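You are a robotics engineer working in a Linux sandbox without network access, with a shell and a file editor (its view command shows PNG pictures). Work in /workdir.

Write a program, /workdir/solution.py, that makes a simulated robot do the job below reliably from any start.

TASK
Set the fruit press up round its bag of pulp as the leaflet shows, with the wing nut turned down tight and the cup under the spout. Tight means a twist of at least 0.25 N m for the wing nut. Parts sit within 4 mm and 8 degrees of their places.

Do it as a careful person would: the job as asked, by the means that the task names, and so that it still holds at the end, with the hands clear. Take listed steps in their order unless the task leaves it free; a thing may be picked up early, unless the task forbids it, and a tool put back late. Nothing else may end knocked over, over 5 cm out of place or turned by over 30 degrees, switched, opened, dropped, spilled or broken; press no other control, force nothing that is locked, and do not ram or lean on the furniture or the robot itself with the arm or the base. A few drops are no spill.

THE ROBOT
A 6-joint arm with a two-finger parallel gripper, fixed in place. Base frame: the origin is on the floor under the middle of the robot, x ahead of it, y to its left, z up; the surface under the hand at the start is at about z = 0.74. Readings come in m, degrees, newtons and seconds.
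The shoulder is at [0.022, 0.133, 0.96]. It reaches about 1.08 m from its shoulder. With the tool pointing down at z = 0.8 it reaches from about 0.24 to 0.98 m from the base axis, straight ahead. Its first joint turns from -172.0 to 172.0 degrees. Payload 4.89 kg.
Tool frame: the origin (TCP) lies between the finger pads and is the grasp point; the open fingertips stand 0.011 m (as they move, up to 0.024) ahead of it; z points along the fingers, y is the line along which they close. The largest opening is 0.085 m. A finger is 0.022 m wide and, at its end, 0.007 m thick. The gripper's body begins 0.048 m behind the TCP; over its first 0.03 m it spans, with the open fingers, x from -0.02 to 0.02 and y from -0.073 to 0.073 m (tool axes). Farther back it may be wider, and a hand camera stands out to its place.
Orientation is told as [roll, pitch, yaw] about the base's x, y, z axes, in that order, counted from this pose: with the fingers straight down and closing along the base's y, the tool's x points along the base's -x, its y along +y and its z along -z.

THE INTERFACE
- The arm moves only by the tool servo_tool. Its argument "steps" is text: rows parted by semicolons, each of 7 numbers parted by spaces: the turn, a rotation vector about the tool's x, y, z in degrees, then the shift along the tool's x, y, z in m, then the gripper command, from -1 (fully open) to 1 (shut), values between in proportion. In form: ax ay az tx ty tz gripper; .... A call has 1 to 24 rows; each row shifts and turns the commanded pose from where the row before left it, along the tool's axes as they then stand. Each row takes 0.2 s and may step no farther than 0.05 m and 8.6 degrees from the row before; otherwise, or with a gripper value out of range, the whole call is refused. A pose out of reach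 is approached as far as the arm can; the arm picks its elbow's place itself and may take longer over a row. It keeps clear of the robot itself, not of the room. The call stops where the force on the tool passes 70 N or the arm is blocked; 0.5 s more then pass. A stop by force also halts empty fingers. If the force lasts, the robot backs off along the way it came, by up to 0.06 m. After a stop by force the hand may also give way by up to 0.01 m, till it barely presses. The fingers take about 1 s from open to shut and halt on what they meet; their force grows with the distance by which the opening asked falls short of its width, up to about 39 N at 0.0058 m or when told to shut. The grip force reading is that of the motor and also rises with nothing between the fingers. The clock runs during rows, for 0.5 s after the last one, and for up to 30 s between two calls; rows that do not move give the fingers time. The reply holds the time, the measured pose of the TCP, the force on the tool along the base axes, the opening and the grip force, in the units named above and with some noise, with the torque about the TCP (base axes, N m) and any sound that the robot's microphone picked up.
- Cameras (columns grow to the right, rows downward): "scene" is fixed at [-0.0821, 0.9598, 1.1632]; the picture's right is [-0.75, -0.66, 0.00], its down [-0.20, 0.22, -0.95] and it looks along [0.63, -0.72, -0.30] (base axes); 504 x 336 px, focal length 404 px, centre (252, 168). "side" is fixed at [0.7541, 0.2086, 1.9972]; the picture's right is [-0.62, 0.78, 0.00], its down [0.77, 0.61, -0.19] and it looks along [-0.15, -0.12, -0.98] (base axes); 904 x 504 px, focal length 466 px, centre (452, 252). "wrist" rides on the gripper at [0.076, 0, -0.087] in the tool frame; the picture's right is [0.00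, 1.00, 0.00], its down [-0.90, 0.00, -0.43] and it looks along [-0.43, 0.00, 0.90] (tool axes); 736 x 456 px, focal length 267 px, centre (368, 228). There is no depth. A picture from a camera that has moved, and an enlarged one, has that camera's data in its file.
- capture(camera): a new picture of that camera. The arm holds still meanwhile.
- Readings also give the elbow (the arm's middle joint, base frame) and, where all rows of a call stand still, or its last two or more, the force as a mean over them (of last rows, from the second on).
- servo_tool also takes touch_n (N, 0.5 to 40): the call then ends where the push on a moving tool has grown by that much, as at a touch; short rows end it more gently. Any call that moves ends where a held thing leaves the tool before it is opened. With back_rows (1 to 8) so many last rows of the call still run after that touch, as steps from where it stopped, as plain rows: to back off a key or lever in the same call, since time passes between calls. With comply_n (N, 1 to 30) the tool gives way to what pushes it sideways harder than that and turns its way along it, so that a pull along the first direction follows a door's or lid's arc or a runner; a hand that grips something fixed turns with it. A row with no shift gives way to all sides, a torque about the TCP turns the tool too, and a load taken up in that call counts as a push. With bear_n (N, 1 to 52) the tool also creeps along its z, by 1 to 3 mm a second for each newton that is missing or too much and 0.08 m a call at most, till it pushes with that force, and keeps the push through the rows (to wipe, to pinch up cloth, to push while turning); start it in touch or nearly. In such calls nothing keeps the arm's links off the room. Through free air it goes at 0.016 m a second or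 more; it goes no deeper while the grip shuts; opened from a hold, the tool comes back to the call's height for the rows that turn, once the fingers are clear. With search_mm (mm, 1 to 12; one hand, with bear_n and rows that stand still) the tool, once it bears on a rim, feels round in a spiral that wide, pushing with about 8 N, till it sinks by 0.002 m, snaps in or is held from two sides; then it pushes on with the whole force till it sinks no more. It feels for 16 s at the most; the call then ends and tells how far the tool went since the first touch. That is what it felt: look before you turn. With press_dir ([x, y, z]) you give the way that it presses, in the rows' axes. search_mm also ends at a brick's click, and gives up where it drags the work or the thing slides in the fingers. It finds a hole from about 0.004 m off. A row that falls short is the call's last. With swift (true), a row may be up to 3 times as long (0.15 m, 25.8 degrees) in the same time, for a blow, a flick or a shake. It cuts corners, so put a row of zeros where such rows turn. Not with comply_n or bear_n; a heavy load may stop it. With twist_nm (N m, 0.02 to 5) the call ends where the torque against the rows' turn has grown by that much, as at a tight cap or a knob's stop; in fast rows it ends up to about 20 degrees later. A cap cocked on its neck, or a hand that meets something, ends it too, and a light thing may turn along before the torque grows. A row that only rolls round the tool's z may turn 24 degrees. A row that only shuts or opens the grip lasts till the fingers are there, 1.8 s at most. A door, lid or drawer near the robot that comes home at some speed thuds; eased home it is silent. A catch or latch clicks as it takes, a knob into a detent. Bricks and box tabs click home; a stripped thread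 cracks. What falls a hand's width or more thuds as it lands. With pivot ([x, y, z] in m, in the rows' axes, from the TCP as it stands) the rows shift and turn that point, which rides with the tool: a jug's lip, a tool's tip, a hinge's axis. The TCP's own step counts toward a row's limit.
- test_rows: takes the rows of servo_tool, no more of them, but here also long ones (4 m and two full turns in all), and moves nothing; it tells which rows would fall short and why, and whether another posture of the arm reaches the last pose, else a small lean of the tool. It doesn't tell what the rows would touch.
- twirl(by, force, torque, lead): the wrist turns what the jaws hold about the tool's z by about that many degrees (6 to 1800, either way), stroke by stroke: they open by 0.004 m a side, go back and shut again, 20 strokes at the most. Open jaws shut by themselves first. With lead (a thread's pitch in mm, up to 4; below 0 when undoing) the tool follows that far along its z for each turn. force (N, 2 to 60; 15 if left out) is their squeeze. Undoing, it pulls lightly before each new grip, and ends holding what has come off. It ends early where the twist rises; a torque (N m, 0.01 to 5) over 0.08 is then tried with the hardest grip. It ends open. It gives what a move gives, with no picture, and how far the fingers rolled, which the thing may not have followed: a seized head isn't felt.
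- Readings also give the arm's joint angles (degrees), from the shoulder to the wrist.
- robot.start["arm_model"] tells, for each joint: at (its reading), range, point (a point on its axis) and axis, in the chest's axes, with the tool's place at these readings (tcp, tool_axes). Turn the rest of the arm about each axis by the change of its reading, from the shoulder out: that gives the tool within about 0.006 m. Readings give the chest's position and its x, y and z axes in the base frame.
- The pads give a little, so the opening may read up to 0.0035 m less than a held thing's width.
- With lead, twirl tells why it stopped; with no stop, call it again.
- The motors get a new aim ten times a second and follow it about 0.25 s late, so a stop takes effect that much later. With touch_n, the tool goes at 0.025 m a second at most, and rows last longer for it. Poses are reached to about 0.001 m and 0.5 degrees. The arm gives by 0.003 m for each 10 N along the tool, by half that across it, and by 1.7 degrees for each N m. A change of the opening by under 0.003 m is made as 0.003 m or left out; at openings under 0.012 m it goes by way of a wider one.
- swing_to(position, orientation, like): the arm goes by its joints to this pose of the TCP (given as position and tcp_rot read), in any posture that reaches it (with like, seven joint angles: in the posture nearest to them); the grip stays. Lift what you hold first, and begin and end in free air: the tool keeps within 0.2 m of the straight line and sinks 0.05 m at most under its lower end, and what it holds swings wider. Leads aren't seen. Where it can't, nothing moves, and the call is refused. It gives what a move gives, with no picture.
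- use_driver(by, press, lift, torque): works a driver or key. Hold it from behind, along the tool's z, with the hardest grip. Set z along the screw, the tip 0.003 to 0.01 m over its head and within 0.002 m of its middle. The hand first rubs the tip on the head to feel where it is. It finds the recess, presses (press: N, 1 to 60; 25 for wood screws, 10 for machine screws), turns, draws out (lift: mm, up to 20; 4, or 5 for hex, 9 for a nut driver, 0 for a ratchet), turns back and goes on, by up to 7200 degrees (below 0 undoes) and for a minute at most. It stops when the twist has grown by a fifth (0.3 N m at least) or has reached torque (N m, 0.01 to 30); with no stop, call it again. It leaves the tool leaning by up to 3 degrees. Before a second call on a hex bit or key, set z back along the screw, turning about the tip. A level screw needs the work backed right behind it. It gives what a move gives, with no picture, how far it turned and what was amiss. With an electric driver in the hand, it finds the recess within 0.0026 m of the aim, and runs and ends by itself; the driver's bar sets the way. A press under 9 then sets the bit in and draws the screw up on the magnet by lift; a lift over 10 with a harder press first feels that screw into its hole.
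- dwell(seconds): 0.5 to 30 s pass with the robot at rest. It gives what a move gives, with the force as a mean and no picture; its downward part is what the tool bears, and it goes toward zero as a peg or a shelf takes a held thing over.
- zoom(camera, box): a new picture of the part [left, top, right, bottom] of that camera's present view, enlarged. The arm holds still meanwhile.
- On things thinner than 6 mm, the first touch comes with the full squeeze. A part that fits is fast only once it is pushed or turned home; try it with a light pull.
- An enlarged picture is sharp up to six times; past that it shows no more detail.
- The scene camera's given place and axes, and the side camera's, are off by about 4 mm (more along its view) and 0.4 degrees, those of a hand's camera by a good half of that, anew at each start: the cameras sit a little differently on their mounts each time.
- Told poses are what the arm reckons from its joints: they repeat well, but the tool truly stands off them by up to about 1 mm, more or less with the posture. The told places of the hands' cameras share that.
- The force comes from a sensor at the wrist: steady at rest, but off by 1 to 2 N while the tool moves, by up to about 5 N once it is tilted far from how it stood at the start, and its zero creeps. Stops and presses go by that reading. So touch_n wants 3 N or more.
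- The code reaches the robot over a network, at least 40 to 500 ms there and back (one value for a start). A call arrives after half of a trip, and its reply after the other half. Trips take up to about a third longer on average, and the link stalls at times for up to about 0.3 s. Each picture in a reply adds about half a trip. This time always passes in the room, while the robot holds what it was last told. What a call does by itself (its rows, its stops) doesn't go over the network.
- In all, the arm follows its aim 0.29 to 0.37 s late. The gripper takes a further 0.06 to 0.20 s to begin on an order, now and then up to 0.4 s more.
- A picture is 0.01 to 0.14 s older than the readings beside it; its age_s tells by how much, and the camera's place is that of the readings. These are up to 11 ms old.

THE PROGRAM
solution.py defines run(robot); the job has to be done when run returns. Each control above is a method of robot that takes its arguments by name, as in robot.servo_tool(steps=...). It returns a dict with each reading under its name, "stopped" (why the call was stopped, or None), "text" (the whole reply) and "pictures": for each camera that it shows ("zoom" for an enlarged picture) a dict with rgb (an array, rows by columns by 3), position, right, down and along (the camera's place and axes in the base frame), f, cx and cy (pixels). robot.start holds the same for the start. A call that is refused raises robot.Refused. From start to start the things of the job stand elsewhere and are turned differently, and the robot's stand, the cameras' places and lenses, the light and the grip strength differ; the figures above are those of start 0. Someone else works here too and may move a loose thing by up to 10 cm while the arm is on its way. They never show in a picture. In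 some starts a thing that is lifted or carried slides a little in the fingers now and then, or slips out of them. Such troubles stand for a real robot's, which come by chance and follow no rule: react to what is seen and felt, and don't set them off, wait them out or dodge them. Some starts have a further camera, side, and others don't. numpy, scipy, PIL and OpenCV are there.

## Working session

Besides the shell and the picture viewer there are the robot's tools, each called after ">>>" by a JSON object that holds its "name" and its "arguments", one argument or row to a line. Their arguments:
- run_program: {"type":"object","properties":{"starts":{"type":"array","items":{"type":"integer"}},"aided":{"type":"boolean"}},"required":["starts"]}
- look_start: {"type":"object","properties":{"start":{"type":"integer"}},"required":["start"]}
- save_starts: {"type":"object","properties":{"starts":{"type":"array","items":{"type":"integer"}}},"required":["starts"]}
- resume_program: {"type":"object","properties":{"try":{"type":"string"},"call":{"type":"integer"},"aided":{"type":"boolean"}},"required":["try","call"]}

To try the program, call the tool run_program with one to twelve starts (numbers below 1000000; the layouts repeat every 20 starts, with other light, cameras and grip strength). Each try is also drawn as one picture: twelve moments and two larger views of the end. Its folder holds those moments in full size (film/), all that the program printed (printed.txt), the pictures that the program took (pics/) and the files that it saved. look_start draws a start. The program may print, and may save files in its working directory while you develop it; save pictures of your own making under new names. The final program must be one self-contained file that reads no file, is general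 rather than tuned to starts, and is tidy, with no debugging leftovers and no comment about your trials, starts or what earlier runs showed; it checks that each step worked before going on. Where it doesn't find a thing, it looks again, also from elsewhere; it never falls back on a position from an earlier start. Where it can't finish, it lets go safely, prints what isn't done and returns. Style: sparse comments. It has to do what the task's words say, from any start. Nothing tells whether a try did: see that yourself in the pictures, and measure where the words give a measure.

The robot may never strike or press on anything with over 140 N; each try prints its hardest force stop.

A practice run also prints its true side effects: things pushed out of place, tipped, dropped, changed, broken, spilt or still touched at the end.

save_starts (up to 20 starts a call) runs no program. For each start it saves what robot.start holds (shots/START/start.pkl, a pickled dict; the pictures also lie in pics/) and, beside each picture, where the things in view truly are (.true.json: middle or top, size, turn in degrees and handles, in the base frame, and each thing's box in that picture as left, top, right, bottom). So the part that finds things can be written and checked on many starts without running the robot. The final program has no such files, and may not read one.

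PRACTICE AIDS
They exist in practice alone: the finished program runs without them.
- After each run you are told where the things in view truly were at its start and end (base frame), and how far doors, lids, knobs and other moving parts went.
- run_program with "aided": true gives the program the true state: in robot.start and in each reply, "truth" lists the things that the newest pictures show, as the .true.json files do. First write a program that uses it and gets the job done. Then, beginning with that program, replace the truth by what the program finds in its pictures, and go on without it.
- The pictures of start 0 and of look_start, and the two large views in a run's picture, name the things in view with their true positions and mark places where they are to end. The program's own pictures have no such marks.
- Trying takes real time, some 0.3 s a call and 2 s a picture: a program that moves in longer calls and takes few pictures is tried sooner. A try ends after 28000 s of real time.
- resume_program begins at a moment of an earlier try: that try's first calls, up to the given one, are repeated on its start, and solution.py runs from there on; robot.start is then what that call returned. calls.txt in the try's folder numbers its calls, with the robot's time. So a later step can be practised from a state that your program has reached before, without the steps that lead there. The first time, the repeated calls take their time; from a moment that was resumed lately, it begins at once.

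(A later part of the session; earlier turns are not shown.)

```bash
cd /workdir; cat src/d_kinds.py src/e_arm.py
```

```text
# ---------------------------------------------------------------- finding things

class Kind:
    """A sort of thing. `rests` are the ways it can lie, each (turn, period of its yaw), upright first;
    from `tips` it falls upright when let go; `twins` are the turns that leave it looking the same;
    one that `spins` may have any yaw in its place."""

    def __init__(self, name, mesh, colours, rests, twins=(SAME,), tips=(), spins=False,
                 grain=0.005, spacing=0.003, doubts=()):
        self.name, self.mesh, self.twins, self.spins, self.grain = name, mesh, twins, spins, grain
        self.doubts = [*doubts, *(shift(*(grain * way)) for way in (EY, -EY, EX, -EX))]
        self.sure = 0.97 if doubts else 0.8
        self.cloud = np.vstack([mesh.points, mesh.scatter(spacing)[0]])
        points, faces = mesh.scatter(0.001 + mesh.radius / 40)
        keep = np.concatenate([np.flatnonzero(mesh.material[faces] == m)[:500 // len(colours)] for m in colours])
        keep = np.random.default_rng(0).permutation(keep)
        self.skin, self.normals = points[keep], mesh.normals[faces[keep]]
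        self.paint = np.array([MATERIALS.index(m) for m in mesh.material[faces[keep]]])
        self.main = MATERIALS.index(colours[0])
        self.rests = [(self.laid(T), period) for T, period in rests]
        self.tips = [self.laid(T) for T in tips]

    def laid(self, T):
        points = apply(T, self.mesh.points)
        low, high = points.min(0), points.max(0)
        return shift(*-(low + high)[:2] / 2, -low[2]) @ T

    def nearest_rest(self, T):
        """The rest that is most like the pose T, as (tilt between them, its number, twin of T)."""
        options = [(angle((T @ twin)[2, :3], rest[2, :3]), k, T @ twin)
                   for k, (rest, _) in enumerate(self.rests) for twin in self.twins]
        return min(options, key=lambda o: o[0])

    def lays(self, end=None):
        """Ways to put the thing down, the best first, each with whether it ends upright; rests up to that number."""
        upright = [(T, True) for T in (self.rests[0][0], *self.tips) if self is not PIN]
        return upright + [(T, False) for T, _ in self.rests[1:end]]

    def miss(self, T, place):
        """How far (m, degrees) the thing at T is from a place."""
        off, middle = inv(place) @ T, self.mesh.middle
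        turned = angle(off[:3, 2], EZ) if self.spins else min(gap(off, twin)[1] for twin in self.twins)
        return norm(apply(off, middle) - middle), turned

    def template(self, rest):
        """Surface points that show from above, and pairs of points just outside the outline."""
        points, normals = apply(rest, self.skin), self.normals @ rest[:3, :3].T
        shown = (normals[:, 2] > -0.3) & ~hidden(EZ, points + 0.004 * normals, [(self.mesh, rest)])
        shown = np.flatnonzero(shown)[:120]
        body = apply(rest, self.mesh.points)
        turns = np.radians(np.arange(0, 360, 15))
        ways = np.c_[np.cos(turns), np.sin(turns), 0 * turns]
        sides = (body @ ways.T).max(0) + 1.3 * self.grain
        border = ways / (ways @ ways.T / sides).max(1)[:, None]
        pairs = np.stack([border, border + body[:, 2].max() * EZ])
        return points[shown], normals[shown], self.paint[shown], pairs

    def colour(self, views, T, others):
        """How well the pictures' colours agree with the thing at T; less where little of it shows."""
        points = apply(T, self.skin)
        agreed, total, shown = 0.0, 1e-6, 0.0
        for view in views:
            facing = np.maximum(((self.normals @ T[:3, :3].T) * unit(view.eye - points)).sum(1), 0)
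            weights = facing * view.sees(points, [(self.mesh, T), *others])
            agreed += weights @ view.sample(view.materials, self.paint, points)
            total += weights.sum()
            shown = max(shown, weights.sum() / (facing.sum() + 1e-6))
        return float(agreed / total * min(1, shown / 0.3))

    def weigh(self, views, guess, others, reach, sway=0):
        T, edges = fit(views, self.mesh, guess, lying(self, guess, sway=sway), others, reach)
        return edges * self.colour(views, T, others), T

    def judge(self, views, guess, others, reach=0.007, sway=0):
        """The best fit near a guess as (merit, pose); with `sway` its tilt and height are free too."""
        middle = pose(self.mesh.middle)
        tilts = [middle @ turn(axis, a) @ inv(middle) for axis in (EX, EY, EZ) for a in (sway, -sway) if sway]
        best = (0.0, guess)
        nudges = [SAME, *tilts, *self.doubts]
        while nudges:
            merit, T = self.weigh(views, best[1] @ nudges[0], others, reach, sway)
            nudges = nudges if best[0] and merit > best[0] + 0.03 else nudges[1:]
            best = max(best, (merit, T), key=merit_of)
            if not 0.2 < best[0] < self.sure + 0.01 * sway:
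                break
        return best


def merit_of(found):
    return found[0]


def lying(kind, T, millimetres=15, degrees=15, sway=0):
    """Stiffness for a thing that lies on something."""
    level = inv(T) @ pose(apply(T, kind.mesh.middle))
    return slack(level, (millimetres, millimetres, 0.01 + sway / 2), (0.01 + sway, 0.01 + sway, degrees))


def grid(frame, xs, ys, step):
    x, y = np.meshgrid(np.arange(xs[0], xs[1] + step / 2, step), np.arange(ys[0], ys[1] + step / 2, step))
    return apply(frame, np.c_[x.ravel(), y.ravel(), 0 * x.ravel()])


def peaks(scores, yaws, places, kind, rest, count):
    """The best of the scores by yaw and place, as (score, pose)."""
    found = []
    while len(found) < count and scores.size and scores.max() > 0.2:
        i, k = np.unravel_index(scores.argmax(), scores.shape)
        found.append((scores[i, k], spot(*places[k], yaws[i]) @ rest[0]))
        scores[np.ix_(np.abs(wrap(yaws - yaws[i], rest[1])) < 25, norm(places - places[k]) < 4 * kind.grain)] = 0
    return found


def search(view, kind, places, others, count):
    """Poses among `places` where an upright thing best fits the picture's colours, as (score, pose)."""
    T, period = kind.rests[0]
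    points, normals, paint, pairs = kind.template(T)
    scale, covered = view.scale(places.mean(0)), view.covered(others)
    layers = np.zeros_like(view.materials)
    for m in set(paint):
        layers[m] = cv2.GaussianBlur(view.materials[m] * ~covered, (0, 0), 0.25 * kind.grain * scale + 0.3)
    inner = np.where(covered, np.float32(0.3), layers)
    away = cv2.distanceTransform((layers[kind.main] < 0.3).astype(np.uint8), cv2.DIST_L2, 3) / scale
    middles = places + points[:, 2].mean() * EZ
    near = view.sample(away[None], 0, middles) < norm(points[:, :2]).min() + 2 * kind.grain + 0.2 * points[:, 2].max()
    places = places[near & view.inside(view.project(middles))]
    yaws = np.arange(0, period, 10.0)
    scores = np.zeros((len(yaws), len(places)))
    for score, yaw in zip(scores, yaws):
        R = turn(EZ, yaw)
        rough = view.sample(inner, paint[:20], places[:, None] + apply(R, points[:20])).mean(1)
        best = np.argsort(-rough)[:500]
        at = places[best, None]
        weights = np.maximum(unit(view.eye - at[:, 0]) @ apply(R, normals).T, 0)
        score[best] = (weights * view.sample(inner, paint, at + apply(R, points))).sum(1)
        score[best] /= np.maximum(weights.sum(1), 0.15 * len(points))
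        score[best] -= 0.7 * view.sample(layers, kind.main, at[:, None] + apply(R, pairs)).min(1).mean(1)
    return peaks(scores, yaws, places, kind, kind.rests[0], count)


def detect(views, kind, places, others, count):
    """Up to `count` upright things of a kind that aren't among the others, as (merit, pose), the best first."""
    guesses = sorted((g for view in views for g in search(view, kind, places, others, count + 2)), key=merit_of, reverse=True)

    def apart(T, found):
        return all(norm(apply(T, kind.mesh.middle) - apply(U, kind.mesh.middle)) > 0.015 for _, U in found)

    judged, found = [], []
    for _, guess in guesses[:4 * count + 4]:
        sure = [j for j in judged if j[0] > 0.7]
        if len(sure) < count and apart(guess, sure):
            judged.append(kind.judge(views, guess, others, 1.4 * kind.grain + 0.001))
    for merit, T in sorted(judged, key=merit_of, reverse=True):
        rivals = [(kind.mesh, U) for _, U in found]
        if apart(T, found) and len(found) < count and not overlaps(kind, T, [U for _, U in found]):
            found.append((merit if not rivals else kind.judge(views, T, others + rivals, 0.002)[0], T))
    return found


def overlaps(kind, T, poses):
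    tree = cKDTree(apply(T, kind.cloud))
    return any(np.mean(tree.query(apply(U, kind.cloud[::5]))[0] < 0.003) > 0.25 for U in poses)


def clues(view, kind, others, scale):
    """The colours and edges of a picture, blurred to a kind's grain, with those of known things faded."""
    known = np.zeros(view.size[::-1], np.uint8)
    for body in others:
        u, v = np.rint(view.project(apply(body[1], view.outline(*body, count=3000)[0]))).astype(int).T
        known[v, u] = 1
    fresh = (cv2.dilate(known, np.ones((7, 7))) == 0) & ~view.covered([])
    fade = np.where(view.covered(others), np.float32(0.6), np.float32(1))
    blur, spread = 0.25 * kind.grain * scale + 0.3, np.ones([int(0.7 * kind.grain * scale) // 2 * 2 + 1] * 2)
    layers = [*(view.materials * fade), *(cv2.dilate(r * fresh * np.sqrt(fade), spread) for r in view.ridges)]
    return np.stack([cv2.GaussianBlur(layer, (0, 0), blur) for layer in layers])


def rummage(view, kind, places, others):
    """Poses among `places` where a thing lying any way up best fits colours and edges, as (score, pose)."""
    places = places[view.inside(view.project(places))]
    if not len(places):
        return []
    centre = places[norm(view.project(places) - view.size * (0.5, 0.4)).argmin()]
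    layers, found = clues(view, kind, others, view.scale(centre)), []
    for rest in kind.rests:
        skin, normals, paint, _ = kind.template(rest[0])
        skin, paint = skin[normals[:, 2] > 0.2][:40], paint[normals[:, 2] > 0.2][:40]
        yaws = np.arange(0, rest[1], 10.0)
        scores = np.zeros((len(yaws), len(places)))
        for score, yaw in zip(scores, yaws):
            T = spot(*centre, yaw) @ rest[0]
            edge, along, _ = view.outline(kind.mesh, T, count=100)
            if len(edge) < 12:
                continue
            pick = np.random.default_rng(0).permutation(len(edge))[:80]
            edge, ahead = apply(T, edge[pick]), apply(T, edge[pick] + MM * along[pick])
            ways = len(MATERIALS) + np.rint(bearing((view.project(ahead) - view.project(edge)).T) / 30).astype(int) % 6
            best = np.arange(len(places))
            for n, keep in ((8, 3000), (25, 300), (80, 0)):
                at = places[best, None]
                colours = view.sample(layers, paint[:n // 2], at + apply(turn(EZ, yaw), skin[:n // 2])).mean(1)
                fits = view.sample(layers, ways[:n], at + edge[:n] - centre).mean(1) * (0.3 + 0.7 * colours) ** 0.5
                score[best], best = fits * (keep == 0), best[np.argsort(-fits)[:keep]]
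        found += peaks(scores, yaws, places, kind, rest, 3)
    return found


def track(view, kind, T, pads, others):
    """Where a held thing is, which may have slid down or turned between the pads, as (merit, pose)."""
    sag = unit(-pads[2, :3] * (1, 0, 1))
    frame = pads @ turn(EY, np.degrees(np.arctan2(sag[0], sag[2])))
    play = 0.3 if kind is PIN else 1
    best = (0.0, T)
    for turned, down, aside in SLIDES:
        doubt = (0.002 * abs(turned) + 10 * abs(aside)) / play + 3 * abs(down) + 0.02 * (best[0] > 0)
        if best[0] < 0.92 - doubt:
            guess = frame @ shift(aside, 0, down) @ turn(EY, turned) @ inv(frame) @ T
            stiffness = slack(inv(guess) @ frame, (1.2 * play, 0.6, 2), (1, 4 * play, 1.5))
            U, support = fit([view], kind.mesh, guess, stiffness, others, 0.003)
            paint = 1 if kind is PIN else kind.colour([view], U, others) ** 0.3
            best = max(best, (support * paint - doubt, U), key=merit_of)
    return best


def pitched(*degrees, period=360):
    return [(turn(EY, a), period) for a in degrees]


SLIDES = [(a, z * MM, x * MM) for a in (0, 7, -7, 14, -14, 22, -22)
          for z, x in ((0, 0), (2, 0), (4.5, 0), (7, 0), (10, 0), (-3, 0), (3, 3), (3, -3))]
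UP, ROUND, HALF = [(SAME, 360)], [(SAME, 10)], [(SAME, 180)]
SPUN = [turn(EZ, a) for a in range(0, 360, 15)]
ENDS = [SAME, turn(EZ, 180)]
TIPS = (25, 45, 55, 62, 68)

PRESS = Kind("press", press_mesh(), ["red", "pulp", "brown"], UP, grain=0.012, spacing=0.004)
LEAFLET = Kind("leaflet", leaflet_mesh(), ["print", "paper"], UP, grain=0.012, spacing=0.012)
HOLDER = Kind("pin holder", holder_mesh(), ["pale"], HALF, ENDS)
CUP = Kind("cup", cup_mesh(), ["blue"], ROUND + pitched(87) + pitched(180, period=10), SPUN, spins=True, grain=0.002)
BASKET = Kind("basket half", basket_mesh(), ["slat"], pitched(0, 90, -90, 180),
              doubts=[turn(EZ, a) for a in (20, -20, 10, -10, 40, -40)])
PIN = Kind("locking pin", pin_mesh(), ["steel"], HALF + [(turn(EX, 90), 360)], ENDS, grain=0.003, spacing=0.0015)
PLATE = Kind("half moon plate", plate_mesh(), ["pale"], pitched(0, -90, 180, 146, -146),
             tips=[turn(EX, side * a) for a in (*TIPS, 74) for side in (1, -1)])
BLOCK = Kind("press block", block_mesh(), ["brown"], HALF + pitched(90, period=90),
             [T @ block_roll(a) for T in ENDS for a in (0, 90, 180, 270)])
DISC = Kind("pressure disc", disc_mesh(), ["black"], pitched(0, 180, period=10) + pitched(143), SPUN,
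            tips=[turn(EY, a) for a in TIPS], spins=True)
WASHER = Kind("thrust washer", washer_mesh(), ["brass"], ROUND + pitched(90), SPUN, spins=True, grain=0.003)
NUT = Kind("wing nut", nut_mesh(), ["red"], HALF + [(turn(EX, 90), 360)] + pitched(180, period=180), ENDS,
           tips=[turn(EX, 15), turn(EX, 30), *(turn(EY, a) for a in TIPS)], spins=True, grain=0.004)
# ---------------------------------------------------------------- the arm

DOWN = pose(rot=np.diag([-1.0, 1.0, -1.0]))


class Trouble(Exception):
    """A step didn't work out; the caller may try again."""


def jaw_command(width):
    return float(np.clip(1 - 2 * width / OPENING, -1, 1))


def upright(p, yaw, pitch=0.0):
    """Tool pose with the fingers down and the camera looking toward `yaw`."""
    return spot(*p, yaw) @ turn(EY, pitch) @ DOWN


def raised(T, dz):
    return shift(z=dz) @ T


def levelled(poses):
    """The poses with their tilt changing evenly from the first to the last."""
    ups = np.linspace(poses[0][2, :3], poses[-1][2, :3], len(poses))
    return [T @ turn(unit(np.cross(up, T[2, :3])), angle(up, T[2, :3])) for T, up in zip(poses, ups)]


def heading(T):
    return bearing(T[:3, 1]) - 90


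def line(A, B, step):
    """Poses from A (left out) to B, no farther apart than a row may go."""
    way = untwist(inv(A) @ B)
    n = int(np.ceil(max(norm(way[:3]) / step, np.degrees(norm(way[3:])) / 7.5, 1)))
    return [A @ twist(way * k / n) for k in range(1, n + 1)]


def through(poses, step):
    return [T for A, B in zip(poses, poses[1:]) for T in line(A, B, step)]


def rows(poses, command):
    steps = [untwist(inv(a) @ b) for a, b in zip(poses, poses[1:])]
    return "; ".join(" ".join(f"{v:.6f}" for v in (*np.degrees(s[3:]), *s[:3], command)) for s in steps)


class Arm:
    def __init__(self, robot):
        self.robot = robot
        model = robot.start["arm_model"]
        self.used = [i for i, a in enumerate(model["axis"]) if norm(np.array(a)) > 0.5]
        chest = pose(robot.start["chest position"], np.transpose(robot.start["chest axes"]))
        self.pivots = apply(chest, model["point"])[self.used]
        self.axes = unit(np.array(model["axis"])[self.used] @ chest[:3, :3].T)
        self.shoulder = self.pivots[0]
        self.home = np.array(model["at"])[self.used]
        self.limits = np.array(model["range"])[self.used] + np.outer([5, 5, 12, 5, 5, 3], [1, -1])
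        self.home_tool = chest @ pose(model["tcp"], np.transpose(model["tool_axes"]))
        self.skew = np.cross(np.eye(3)[None], self.axes[:, None])
        self.command = -1.0
        self.read(robot.start)

    def read(self, reply):
        rot = Rotation.from_euler("xyz", reply["tcp_rot"], degrees=True).as_matrix()
        self.tool = pose(reply["position"], rot) @ DOWN
        self.width = reply["width"]
        self.force = np.array(reply["force"])
        self.moment = np.array(reply["moment"])
        self.joints = np.array(reply["joint angles"])[self.used]
        self.stopped = reply["stopped"]

    def forward(self, joints):
        q = np.radians(joints - self.home)[:, None, None]
        turns = np.eye(3) + np.sin(q) * self.skew + (1 - np.cos(q)) * self.skew @ self.skew
        rot, p = np.eye(3), np.zeros(3)
        pivots, axes = [], []
        for R, pivot, axis in zip(turns, self.pivots, self.axes):
            pivots.append(rot @ pivot + p)
            axes.append(rot @ axis)
            rot, p = rot @ R, p + rot @ (pivot - R @ pivot)
        return pose(p, rot) @ self.home_tool, np.array(pivots), np.array(axes)

    def solve(self, goal, seed=None):
        """Joint angles for a tool pose, or None out of reach. Without a seed the wrist picks its turn."""
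        q = self.home.copy() if seed is None else seed.copy()
        if seed is None:
            q[0] += wrap(bearing(goal[:3, 3]) - bearing(self.home_tool[:3, 3]))
            q[5] += q[0] - self.home[0] - heading(goal) + heading(self.home_tool)
        for _ in range(25):
            T, pivots, axes = self.forward(q)
            error = np.r_[goal[:3, 3] - T[:3, 3], 0.15 * np.cross(T[:3, :3].T, goal[:3, :3].T).sum(0)]
            if norm(error) < 3e-4:
                q[5] = wrap(q[5]) if seed is None else q[5]
                return q if np.all((q >= self.limits[:, 0]) & (q <= self.limits[:, 1])) else None
            J = np.vstack([np.cross(axes, T[:3, 3] - pivots).T, 0.3 * axes.T])
            step = np.degrees(np.linalg.solve(J.T @ J + 1e-5 * np.eye(6), J.T @ error))
            q += step * min(1, 25 / np.abs(step).max())
            q[2] = max(q[2], 3.0)
        return None

    def links(self, joints):
        """The forearm and the wrist as (end, end, radius)."""
        _, pivots, axes = self.forward(joints)
        elbow, first, second, third = pivots[2:]
        side = unit(second - first)
        corner = third + axes[5] * ((second - third) @ axes[5])
        return [(elbow + side * ((first - elbow) @ side), first, 0.05),
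                (first - 0.03 * side, second, 0.048),
                (second - 0.03 * unit(corner - second), corner, 0.048),
                (corner - 0.03 * axes[5], corner + 0.05 * axes[5], 0.048)]

    def swing(self, A, B, least=2):
        """Poses from A to B as the joints would go, the wrist unwinding as needed; none if out of reach."""
        a, b = self.solve(A, self.joints), self.solve(B)
        if a is None or b is None:
            return []
        count = max(least, 2 + int(norm((b - a) / (1, 1.4, 2, 3, 3, 3.5))))
        return [self.forward(q)[0] for q in np.linspace(a, b, count)]

    def follow(self, poses, **options):
        """Runs through the poses; True if nothing stopped the arm."""
        for k in range(0, len(poses), 24):
            chunk = [self.tool if k == 0 else poses[k - 1], *poses[k:k + 24]]
            self.read(self.robot.servo_tool(steps=rows(chunk, self.command), **options))
            if self.stopped:
                return False
        return True

    def allows(self, poses):
        """Whether the robot itself finds the way free."""
        marks = np.unique(np.linspace(0, len(poses) - 1, 24).astype(int))
        reply = self.robot.test_rows(steps=rows([self.tool] + [poses[k] for k in marks], self.command))
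        return "row" not in str(reply.get("would fall short"))

    def jaws(self, width):
        self.command = jaw_command(width)
        self.follow([self.tool])
```

```bash
cd /workdir; cat src/f_room.py src/f_steps.py src/g_robot.py
```

```text
# ---------------------------------------------------------------- clearances

class Thing:
    def __init__(self, kind, T):
        self.kind, self.pose = kind, T
        self.step = None

    @property
    def body(self):
        return self.kind.mesh, self.pose

    @property
    def middle(self):
        return apply(self.pose, self.kind.mesh.middle)


@lru_cache(64)
def hand_shape(width):
    boxes = hand_boxes(width)
    signs = np.array([(x, y, z) for x in (1, -1) for y in (1, -1) for z in (1, -1)])
    return [(inv(T), half, apply(T, signs * half)) for T, half in boxes]


def hand_gap(points, width, far=0.03):
    """Least distance from the hand to points given in the tool frame."""
    points = points[(np.abs(points - (0.02, 0, -0.1)) < np.array([0.085, 0.08, 0.145]) + far).all(1)]
    least = far
    if not len(points):
        return least
    for into, half, corners in hand_shape(round(width, 3)):
        near = points[((points > corners.min(0) - least) & (points < corners.max(0) + least)).all(1)]
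        if len(near):
            out = np.abs(apply(into, near)) - half
            least = min(least, (norm(np.maximum(out, 0)) + np.minimum(out.max(1), 0)).min())
    return least


def hand_corners(tool, width):
    return apply(tool, np.vstack([corners for _, _, corners in hand_shape(round(width, 3))]))


def hand_cloud(width):
    cube = np.array(list(product(np.linspace(-1, 1, 7), repeat=3)))
    return np.vstack([apply(T, cube * half) for T, half in hand_boxes(width)])


def blob(radius):
    return cv2.getStructuringElement(cv2.MORPH_ELLIPSE, [2 * int(radius) + 1] * 2)


class Room:
    """The things on the table as points, and the bounds (normal, level) that the arm keeps within."""

    def __init__(self, things, bounds):
        points = np.vstack([np.zeros((1, 3))] + [apply(t.pose, t.kind.cloud) for t in things])
        self.points = points[np.argsort(points[:, 2])]
        self.heights = self.points[:, 2].copy()
        self.tree = cKDTree(self.points, balanced_tree=False)
        self.bounds = bounds

    def inward(self, points):
        return min([np.inf] + [level - (points @ normal).max() for normal, level in self.bounds])

    def hand(self, tool, width, far=0.03):
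        corners = hand_corners(tool, width)
        high = self.points[np.searchsorted(self.heights, corners[:, 2].min() - far):]
        return min(hand_gap(apply(inv(tool), high), width, far), self.inward(corners))

    def load(self, points, far=0.03):
        return min(far, self.tree.query(points, distance_upper_bound=far)[0].min())

    def links(self, links):
        gaps = []
        for a, b, radius in links:
            points = np.linspace(a, b, 2 + int(norm(b - a) / 0.025))
            gaps += [self.load(points, 0.1) - radius, points[:, 2].min() - radius - TABLE, self.inward(points) - radius]
        return min(gaps)

    def lane(self, press, start, end, load, reach):
        """Points from start to end along which a load (points about its middle) can stay low,
        well off other things and off the table's front edge."""
        cell, size, into = 0.01, np.array([72, 162]), shift(0.42, 0.81) @ inv(press)

        def cells(points):
            return tuple(np.clip(np.rint(apply(into, points)[:, :2] / cell), 1, size - 2).astype(int).T)

        tops, under = np.zeros(size), np.full((61, 61), -1.0)
        np.maximum.at(tops, cells(self.points), self.heights - TABLE)
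        np.maximum.at(under, tuple(30 - np.rint(load @ press[:3, :2] / cell).astype(int).T), load[:, 2].min() - load[:, 2])
        risk = 0.01 + grey_dilation(cv2.dilate(tops, blob(1)), structure=under, footprint=under > -1)
        risk += sum(cv2.dilate(np.minimum(2 * tops, 0.03), blob((reach + r) / cell)) for r in (0, 0.025, 0.06)) / 2
        local = np.dstack([*np.indices(size) * cell, np.zeros(size)])
        spots, forward = apply(inv(into), local), local[..., 0] - 0.42
        risk = risk * (1 + 2 * ramp(forward, 0.05, 0.2)) + 0.5 * ramp(forward, 0.185, 0.24)
        risk += 0.4 * ramp(norm(spots[..., :2]), 0.84, 0.92)
        risk += sum(0.4 * ramp(spots @ normal - level, -0.15, -0.09) for normal, level in self.bounds)
        risk = np.pad(risk[1:-1, 1:-1], 1, constant_values=10).ravel()
        offsets = [1, size[1] - 1, size[1], size[1] + 1]
        graph = diags([(risk[k:] + risk[:-k]) * length for k, length in zip(offsets, (1, 1.41, 1, 1.41))], offsets)
        first, last = np.ravel_multi_index(cells([start, end]), size)
        onward, path = dijkstra(graph, directed=False, indices=last, return_predecessors=True)[1], [first]
        while path[-1] != last:
            path.append(onward[path[-1]])
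        points = gaussian_filter1d(spots.reshape(-1, 3)[path], 1.5, axis=0, mode="nearest")
        return np.vstack([start, points[1:-1] * (1, 1, 0) + end[2] * EZ, end])


# ---------------------------------------------------------------- grasps and the leaflet's steps

ROUGH = 6.0


class Grasp:
    """Jaws closing along `across` on a spot of a thing, the fingertips `bite` past it.
    A cost of ROUGH or more marks a grasp that only serves to set a fallen part upright."""

    def __init__(self, kind, across, way, width, middle, bite, cost):
        self.kind, self.width, self.cost = kind, width, cost
        self.pads = shift(z=lead(width) - bite)
        self.pose = pose(middle, np.column_stack([np.cross(across, way), across, way])) @ inv(self.pads)

    @cached_property
    def fits(self):
        points = apply(inv(self.pose), self.kind.cloud)
        padded = (np.abs(points[:, 0]) < 0.01) & (np.abs(points[:, 2] - lead(self.width) + 0.019) < 0.018)
        return (padded.sum() > 5 and np.ptp(points[padded, 1]) > self.width - 0.004
                and all(hand_gap(points, self.width + more, 0.002) > 0.001 for more in (0.005, 0.016)))


def grasps(kind, across, width, spots, bites, cost=0.0):
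    """Grasps from all round the closing axis; spots are (x, y, z, cost) and bites (depth, cost), in mm."""
    leans = (0, 10, -10, 15, -15, 20, -20, 25, -25, 30, -30, 37, -37, 45)
    ahead = -EZ if abs(across[2]) < 0.1 else EX
    ways = [turn(across, quarter + lean)[:3, :3] @ ahead for quarter in (0, 90, 180, 270) for lean in leans]
    return [Grasp(kind, side * across, way, width * MM, np.array(s[:3]) * MM, bite * MM, cost + s[3] + extra)
            for side in (1, -1) for way in ways for s in spots for bite, extra in bites]


def both_ways(offsets, scale):
    return [(side * d, (d / scale) ** 2) for d in offsets for side in ((1, -1) if d else (1,))]


def slat_grasps(number, aside, height, width, cost):
    T = turn(EZ, 19.75 * number)
    bites = [(11, 0), (7, 0.6)] + [(3, 1.2)] * (cost >= ROUGH)
    return grasps(BASKET, T[:3, 0], width, [(*apply(T, (65.1 + width / 2, aside, height)), cost)], bites)


@lru_cache
def grasps_for(kind):
    if kind is CUP:
        return grasps(kind, EY, 56.2, [(0, 0, 31, 0), (0, 0, 22, 1)], [(8, 0), (2, 0.5)])
    if kind is BASKET:
        spots = [(k, 0, 78, 10.1, cost) for k, cost in both_ways((0, 1, 2), 1.2)]
        spots += [(k, 0, z, 10.1, ROUGH) for k in (2, -2, 3, -3, 4, -4) for z in (10, 78)]
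        spots += [(k, 0, z, 7.8, ROUGH) for k in (2, -2, 3, -3) for z in (4, 84)]
        spots += [(k, k, z, 7.8, ROUGH) for k in (4, -4) for z in (33, 38, 44)]
        return [g for spot in spots for g in slat_grasps(*spot)]
    if kind is PIN:
        corners = [(0, y, z, 1 + cost) for y, cost in both_ways((3.2, 4, 5.1, 6.3, 7.3), 4) for z in (11, 15)]
        return (grasps(kind, EX, 21.8, [(0, 0, 20, 0)], [(5, 0), (2, 0.6)]) + grasps(kind, EX, 21.8, corners, [(0, 0)])
                + grasps(kind, EX, 21.8, [(0, 0, 17, 0)], [(1.5, 0)], ROUGH)
                + grasps(kind, EY, 6, [(0, 0, 20, 0)], [(5, 0), (2, 0.6)], 2.5))
    if kind is PLATE:
        spots = [(31, y, 19, cost) for y, cost in both_ways((0, 8, 15, 21, 28), 32)]
        rims = [(30.6, y, 5, cost) for y, cost in both_ways((0, 14, 20), 20)]
        return (grasps(kind, EX, 15, spots, [(6.5, 0), (4, 0.15), (1.5, 0.5)])
                + grasps(kind, EX, 61.2, rims, [(12, 0), (6, 0.3)], ROUGH)
                + grasps(kind, EZ, 10, [(50, 0, 5, 0), (9, 35, 5, 0), (9, -35, 5, 0)], [(6, 0), (2, 0.5)], ROUGH))
    if kind is BLOCK:
        spots = [(x, 0, 10, cost) for x, cost in both_ways((0, 10, 17, 23, 30, 37), 32)]
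        return grasps(kind, EY, 20, spots, [(6, 0), (3, 0.1), (0, 0.5), (-3, 1.2)])
    aside = both_ways((0, 6), 15)
    if kind is DISC:
        return (grasps(kind, EY, 34, [(x, 0, 12, cost) for x, cost in aside], [(4, 0), (2, 0.3), (0, 0.8)])
                + grasps(kind, EY, 66, [(0, 0, 3, 0)], [(9, 0), (6, 0.3), (2, 0.8)], ROUGH))
    if kind is WASHER:
        return grasps(kind, EY, 38, [(x, 0, 4.5, cost) for x, cost in aside], [(3, 0), (1.5, 0.3), (0, 0.8), (-3, 1.5)])
    hub = grasps(kind, EY, 32, [(0, 0, 13, 0)], [(8, 0), (4, 0.3)])
    wings = [g for a in (0, 45, -45, 90) for g in
             grasps(kind, turn(EX, a)[:3, 1], 11.8, [(31, 0, 16, 0), (-31, 0, 16, 0)], [(7, 0)], ROUGH + 1)]
    for grasp in hub:
        grasp.cost += ROUGH * (grasp.pose[2, 2] > -0.95)
    return hub + wings


class Step:
    """A place in the press's frame, the way there as offsets from it (mm), and how the part may lie in it."""

    def __init__(self, name, kind, place, yaw, way, twins=None):
        self.name, self.kind, self.twins = name, kind, np.array(twins or kind.twins)
        self.target = spot(*np.multiply(place, MM), yaw)
        self.slack = {NUT: 0.018, CUP: 0.003, BASKET: 0.003}.get(kind, 0.006)
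        self.way = [shift(*np.multiply(offset, MM)) for offset in way]


def onto_spindle(name, kind, z):
    return Step(name, kind, (0, 0, z), 0, [(0, 0, 250 - z), (0, 0, 238 - z)])


INTO_TRAY, INTO_EYES = [(14, 0, 66), (0, 0, 18)], [(0, 0, 42), (0, 0, 24)]
INTO_BASKET, ONTO_STACK = [(22, 0, 60), (-0.8, 0, 42)], [(0, 12, 45), (0, 0, 8)]
STEPS = [Step("cup", CUP, (150, 0, 9.6), 0, [(33, 0, 13), (30, 0, 3), (0, 0, 3)]),
         Step("back basket half", BASKET, (-0.6, 0, 66.3), 180, INTO_TRAY),
         Step("front basket half", BASKET, (0.6, 0, 66.3), 0, INTO_TRAY),
         Step("left pin", PIN, (0, -83.6, 142.7), 0, INTO_EYES),
         Step("right pin", PIN, (0, 83.6, 142.7), 0, INTO_EYES),
         Step("back plate", PLATE, (-1.4, 0, 120.1), 180, INTO_BASKET),
         Step("front plate", PLATE, (1.4, 0, 120.1), 0, INTO_BASKET),
         Step("left lower block", BLOCK, (0, -25, 145.8), 180, ONTO_STACK),
         Step("right lower block", BLOCK, (0, 25, 145.8), 0, ONTO_STACK),
         Step("back upper block", BLOCK, (-24.5, 0, 165.8), 90, ONTO_STACK),
         Step("front upper block", BLOCK, (24.5, 0, 165.8), -90, ONTO_STACK),
         onto_spindle("pressure disc", DISC, 185.8),
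         onto_spindle("thrust washer", WASHER, 203.8),
         onto_spindle("wing nut", NUT, 212.8)]


# ---------------------------------------------------------------- moving and looking

class Worker:
    """The arm with its camera and what it knows of the table."""

    def __init__(self, robot):
        self.robot, self.arm = robot, Arm(robot)
        picture = robot.start["pictures"]["wrist"]
        self.lens, self.grey = inv(self.arm.tool) @ camera_of(picture), np.full(3, 5.0)
        first = View(picture, self.arm.tool, self.arm.width, self.lens, self.grey)
        self.f, self.centre, self.size = first.f, first.centre, first.size
        self.things, self.bounds, self.trail = [], [], []
        self.press = self.held = self.grasp = self.grip = None

    def others(self, *skip):
        return [t for t in self.things if t not in skip]

    def bodies(self, *skip):
        return [t.body for t in self.others(*skip)]

    def look(self, points=None):
        """A picture, enlarged on the points if there are any."""
        if points is None:
            picture = self.robot.capture(camera="wrist")["pictures"]["wrist"]
        else:
            q = apply(inv(self.arm.tool @ self.lens), points)
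            pixels = np.clip(self.f * q[:, :2] / np.maximum(q[:, 2:], 0.01) + self.centre, 0, self.size)
            half = self.size / 2 * np.clip(((np.ptp(pixels, axis=0) + 24) / self.size).max(), 0.25, 1)
            middle = np.clip((pixels.min(0) + pixels.max(0)) / 2, half, self.size - half)
            box = [int(round(v)) for v in (*middle - half, *middle + half)]
            picture = self.robot.zoom(camera="wrist", box=box)["pictures"]["zoom"]
        if self.held:
            self.held.pose = self.arm.tool @ self.grip
        return View(picture, self.arm.tool, self.arm.width, self.lens, self.grey)

    def lowest(self, tool):
        points = hand_corners(tool, self.arm.width)
        if self.held:
            points = np.vstack([points, apply(tool @ self.grip, self.held.kind.mesh.points)])
        return points[:, 2].min()

    def over(self, tool, level):
        """The pose raised till all is `level` over the table, and drawn in if it is out of reach there."""
        T = raised(tool, max(0, TABLE + level - self.lowest(tool)))
        inward = -unit(T[:3, 3] * (1, 1, 0))
        return next((U for U in (pose(d * inward) @ T for d in (0, 0.02, 0.05, 0.1)) if self.arm.solve(U) is not None), None)

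    def is_free(self, poses, room, margin):
        joints = None
        for T in poses:
            joints = self.arm.solve(T, joints)
            if joints is None or room.links(self.arm.links(joints)) < 0.005:
                return False
            if room.hand(T, self.arm.width) < margin:
                return False
            if self.held and room.load(apply(T @ self.grip, self.held.kind.cloud[::3])) < margin:
                return False
        return True

    def skim(self, goal, room):
        """A way for the held thing, round what lies about and no higher than need be."""
        kind, start = self.held.kind, self.arm.tool
        middle = apply(self.grip, kind.mesh.middle)
        shape = np.vstack([apply(self.grip, kind.cloud), hand_cloud(self.arm.width)]) - middle
        lane = room.lane(self.press.pose, apply(start, middle), apply(goal, middle), shape @ goal[:3, :3].T, kind.mesh.radius)
        split = max(len(lane) - 14, len(lane) // 2)
        last = [pose(p - apply(goal, middle)) @ goal for p in lane[split:]]
        turns = self.arm.swing(start, last[0], split + 1)
        if not turns:
            return []
        way = []
        for T, mark in zip(levelled(turns), np.linspace(0, split, len(turns))):
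            p = [np.interp(mark, range(len(lane)), column) for column in lane.T]
            T = turn(EZ, bearing(p) - bearing(apply(T, middle))) @ T
            way.append(pose(p - apply(T, middle)) @ T)
        way += last[1:]
        heights = []
        for T in way:
            options = T[2, 3] + TABLE - self.lowest(T) + np.arange(0.02, 0.3, 0.008)
            heights.append(next((z for z in options if self.is_free([raised(T, z - T[2, 3])], room, 0.012)), 2))
        if max(heights) == 2:
            return []
        heights[0], heights[-1] = max(heights[0], start[2, 3]), max(heights[-1], goal[2, 3])
        apart = np.abs(np.subtract.outer(range(len(way)), range(len(way))))
        heights = (heights - 0.025 * np.maximum(apart - 2, 0)).max(1)
        return [raised(T, z - T[2, 3]) for T, z in zip(way, heights)]

    def ways(self, goal, room):
        """Ways from over the hand to over the goal, the lowest first."""
        if self.held:
            yield self.skim(goal, room)
        for level in (0.11, 0.15, 0.185, 0.22, 0.26, 0.29):
            a, b = (self.over(T, level) for T in (self.arm.tool, goal))
            swing = [] if a is None or b is None else self.arm.swing(a, b)
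            swing = [raised(T, max(0, TABLE + level - self.lowest(T))) for T in swing]
            if swing and self.is_free(swing, room, 0.012):
                yield [a, *swing[1:-1], b]

    def route(self, goal, leeway=0.0):
        """A way up and across, and a way down to the goal; None if there is none."""
        start, room = self.arm.tool, Room(self.others(self.held), [(way, level + leeway) for way, level in self.bounds])
        for way in filter(None, self.ways(goal, room)):
            ends = ((start, way[0]), (goal, way[-1]))
            if all(self.is_free(line(end, top, 0.015), room, 0.003) for end, top in ends if norm((end - top)[:2, 3]) > MM):
                across = through([start, way[0], *way[:-1:3 if self.held else 2], way[-1], way[-1]], 0.035)
                down = through([way[-1], goal, goal], 0.02)
                if (not self.held or self.is_free(across[2:], room, 0.004)) and self.arm.allows(across + down):
                    return across, down
        return None

    def holding(self):
        return bool(self.held) and abs(self.arm.width - self.grasp.width) < 0.005

    def move(self, path, **options):
        if not self.arm.follow(path, **options):
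            raise Trouble(f"the arm {self.arm.stopped}")
        if self.held and not self.holding():
            raise Trouble(f"the {self.held.kind.name} left the fingers")

    def withdraw(self, goal):
        """Takes the open fingers away; a stop as they lose touch with something is no matter."""
        if not any(self.arm.follow(line(self.arm.tool, goal, 0.008) + [goal]) for _ in range(3)):
            raise Trouble(f"the arm {self.arm.stopped}")

    def travel(self, goal, route=None):
        route = route or self.route(goal) or self.route(goal, 0.05)
        if route is None:
            raise Trouble("there is no free way")
        across, down = route
        self.trail = []
        if self.lowest(goal) > TABLE + 0.1 and not self.held:
            self.move(across + down)
        else:
            self.move(across)
            self.move(down, touch_n=8)

    def go_see(self, point, distance, yaw, lean):
        """Brings the camera to look at a point from about that side; False if it can't."""
        room = Room(self.things, self.bounds)
        options = [(y, s, d) for y in range(-180, 180, 30) for s in (0, 12, 25, 35, 45) for d in (1, 0.85, 1.15)]
        options.sort(key=lambda o: abs(o[0]) / 30 + abs(o[1] - lean) / 12 + abs(o[2] - 1) * 5)
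        goals = (upright(apply(spot(*point, yaw + turned) @ turn(EY, -slant), (0, 0, distance * factor)), yaw + turned, 8.5 - slant)
                 @ pose(-self.lens[:3, 3]) for turned, slant, factor in options)
        refused = []
        for goal in goals:
            fresh = all(norm((goal - T)[:3, 3]) > 0.08 for T in refused)
            if fresh and len(refused) < 8 and norm(goal[:2, 3]) > 0.28 and self.is_free([goal], room, 0.025):
                route = self.route(goal) or self.route(goal, 0.05)
                if route:
                    self.travel(goal, route)
                    return True
                refused.append(goal)
        return False
```

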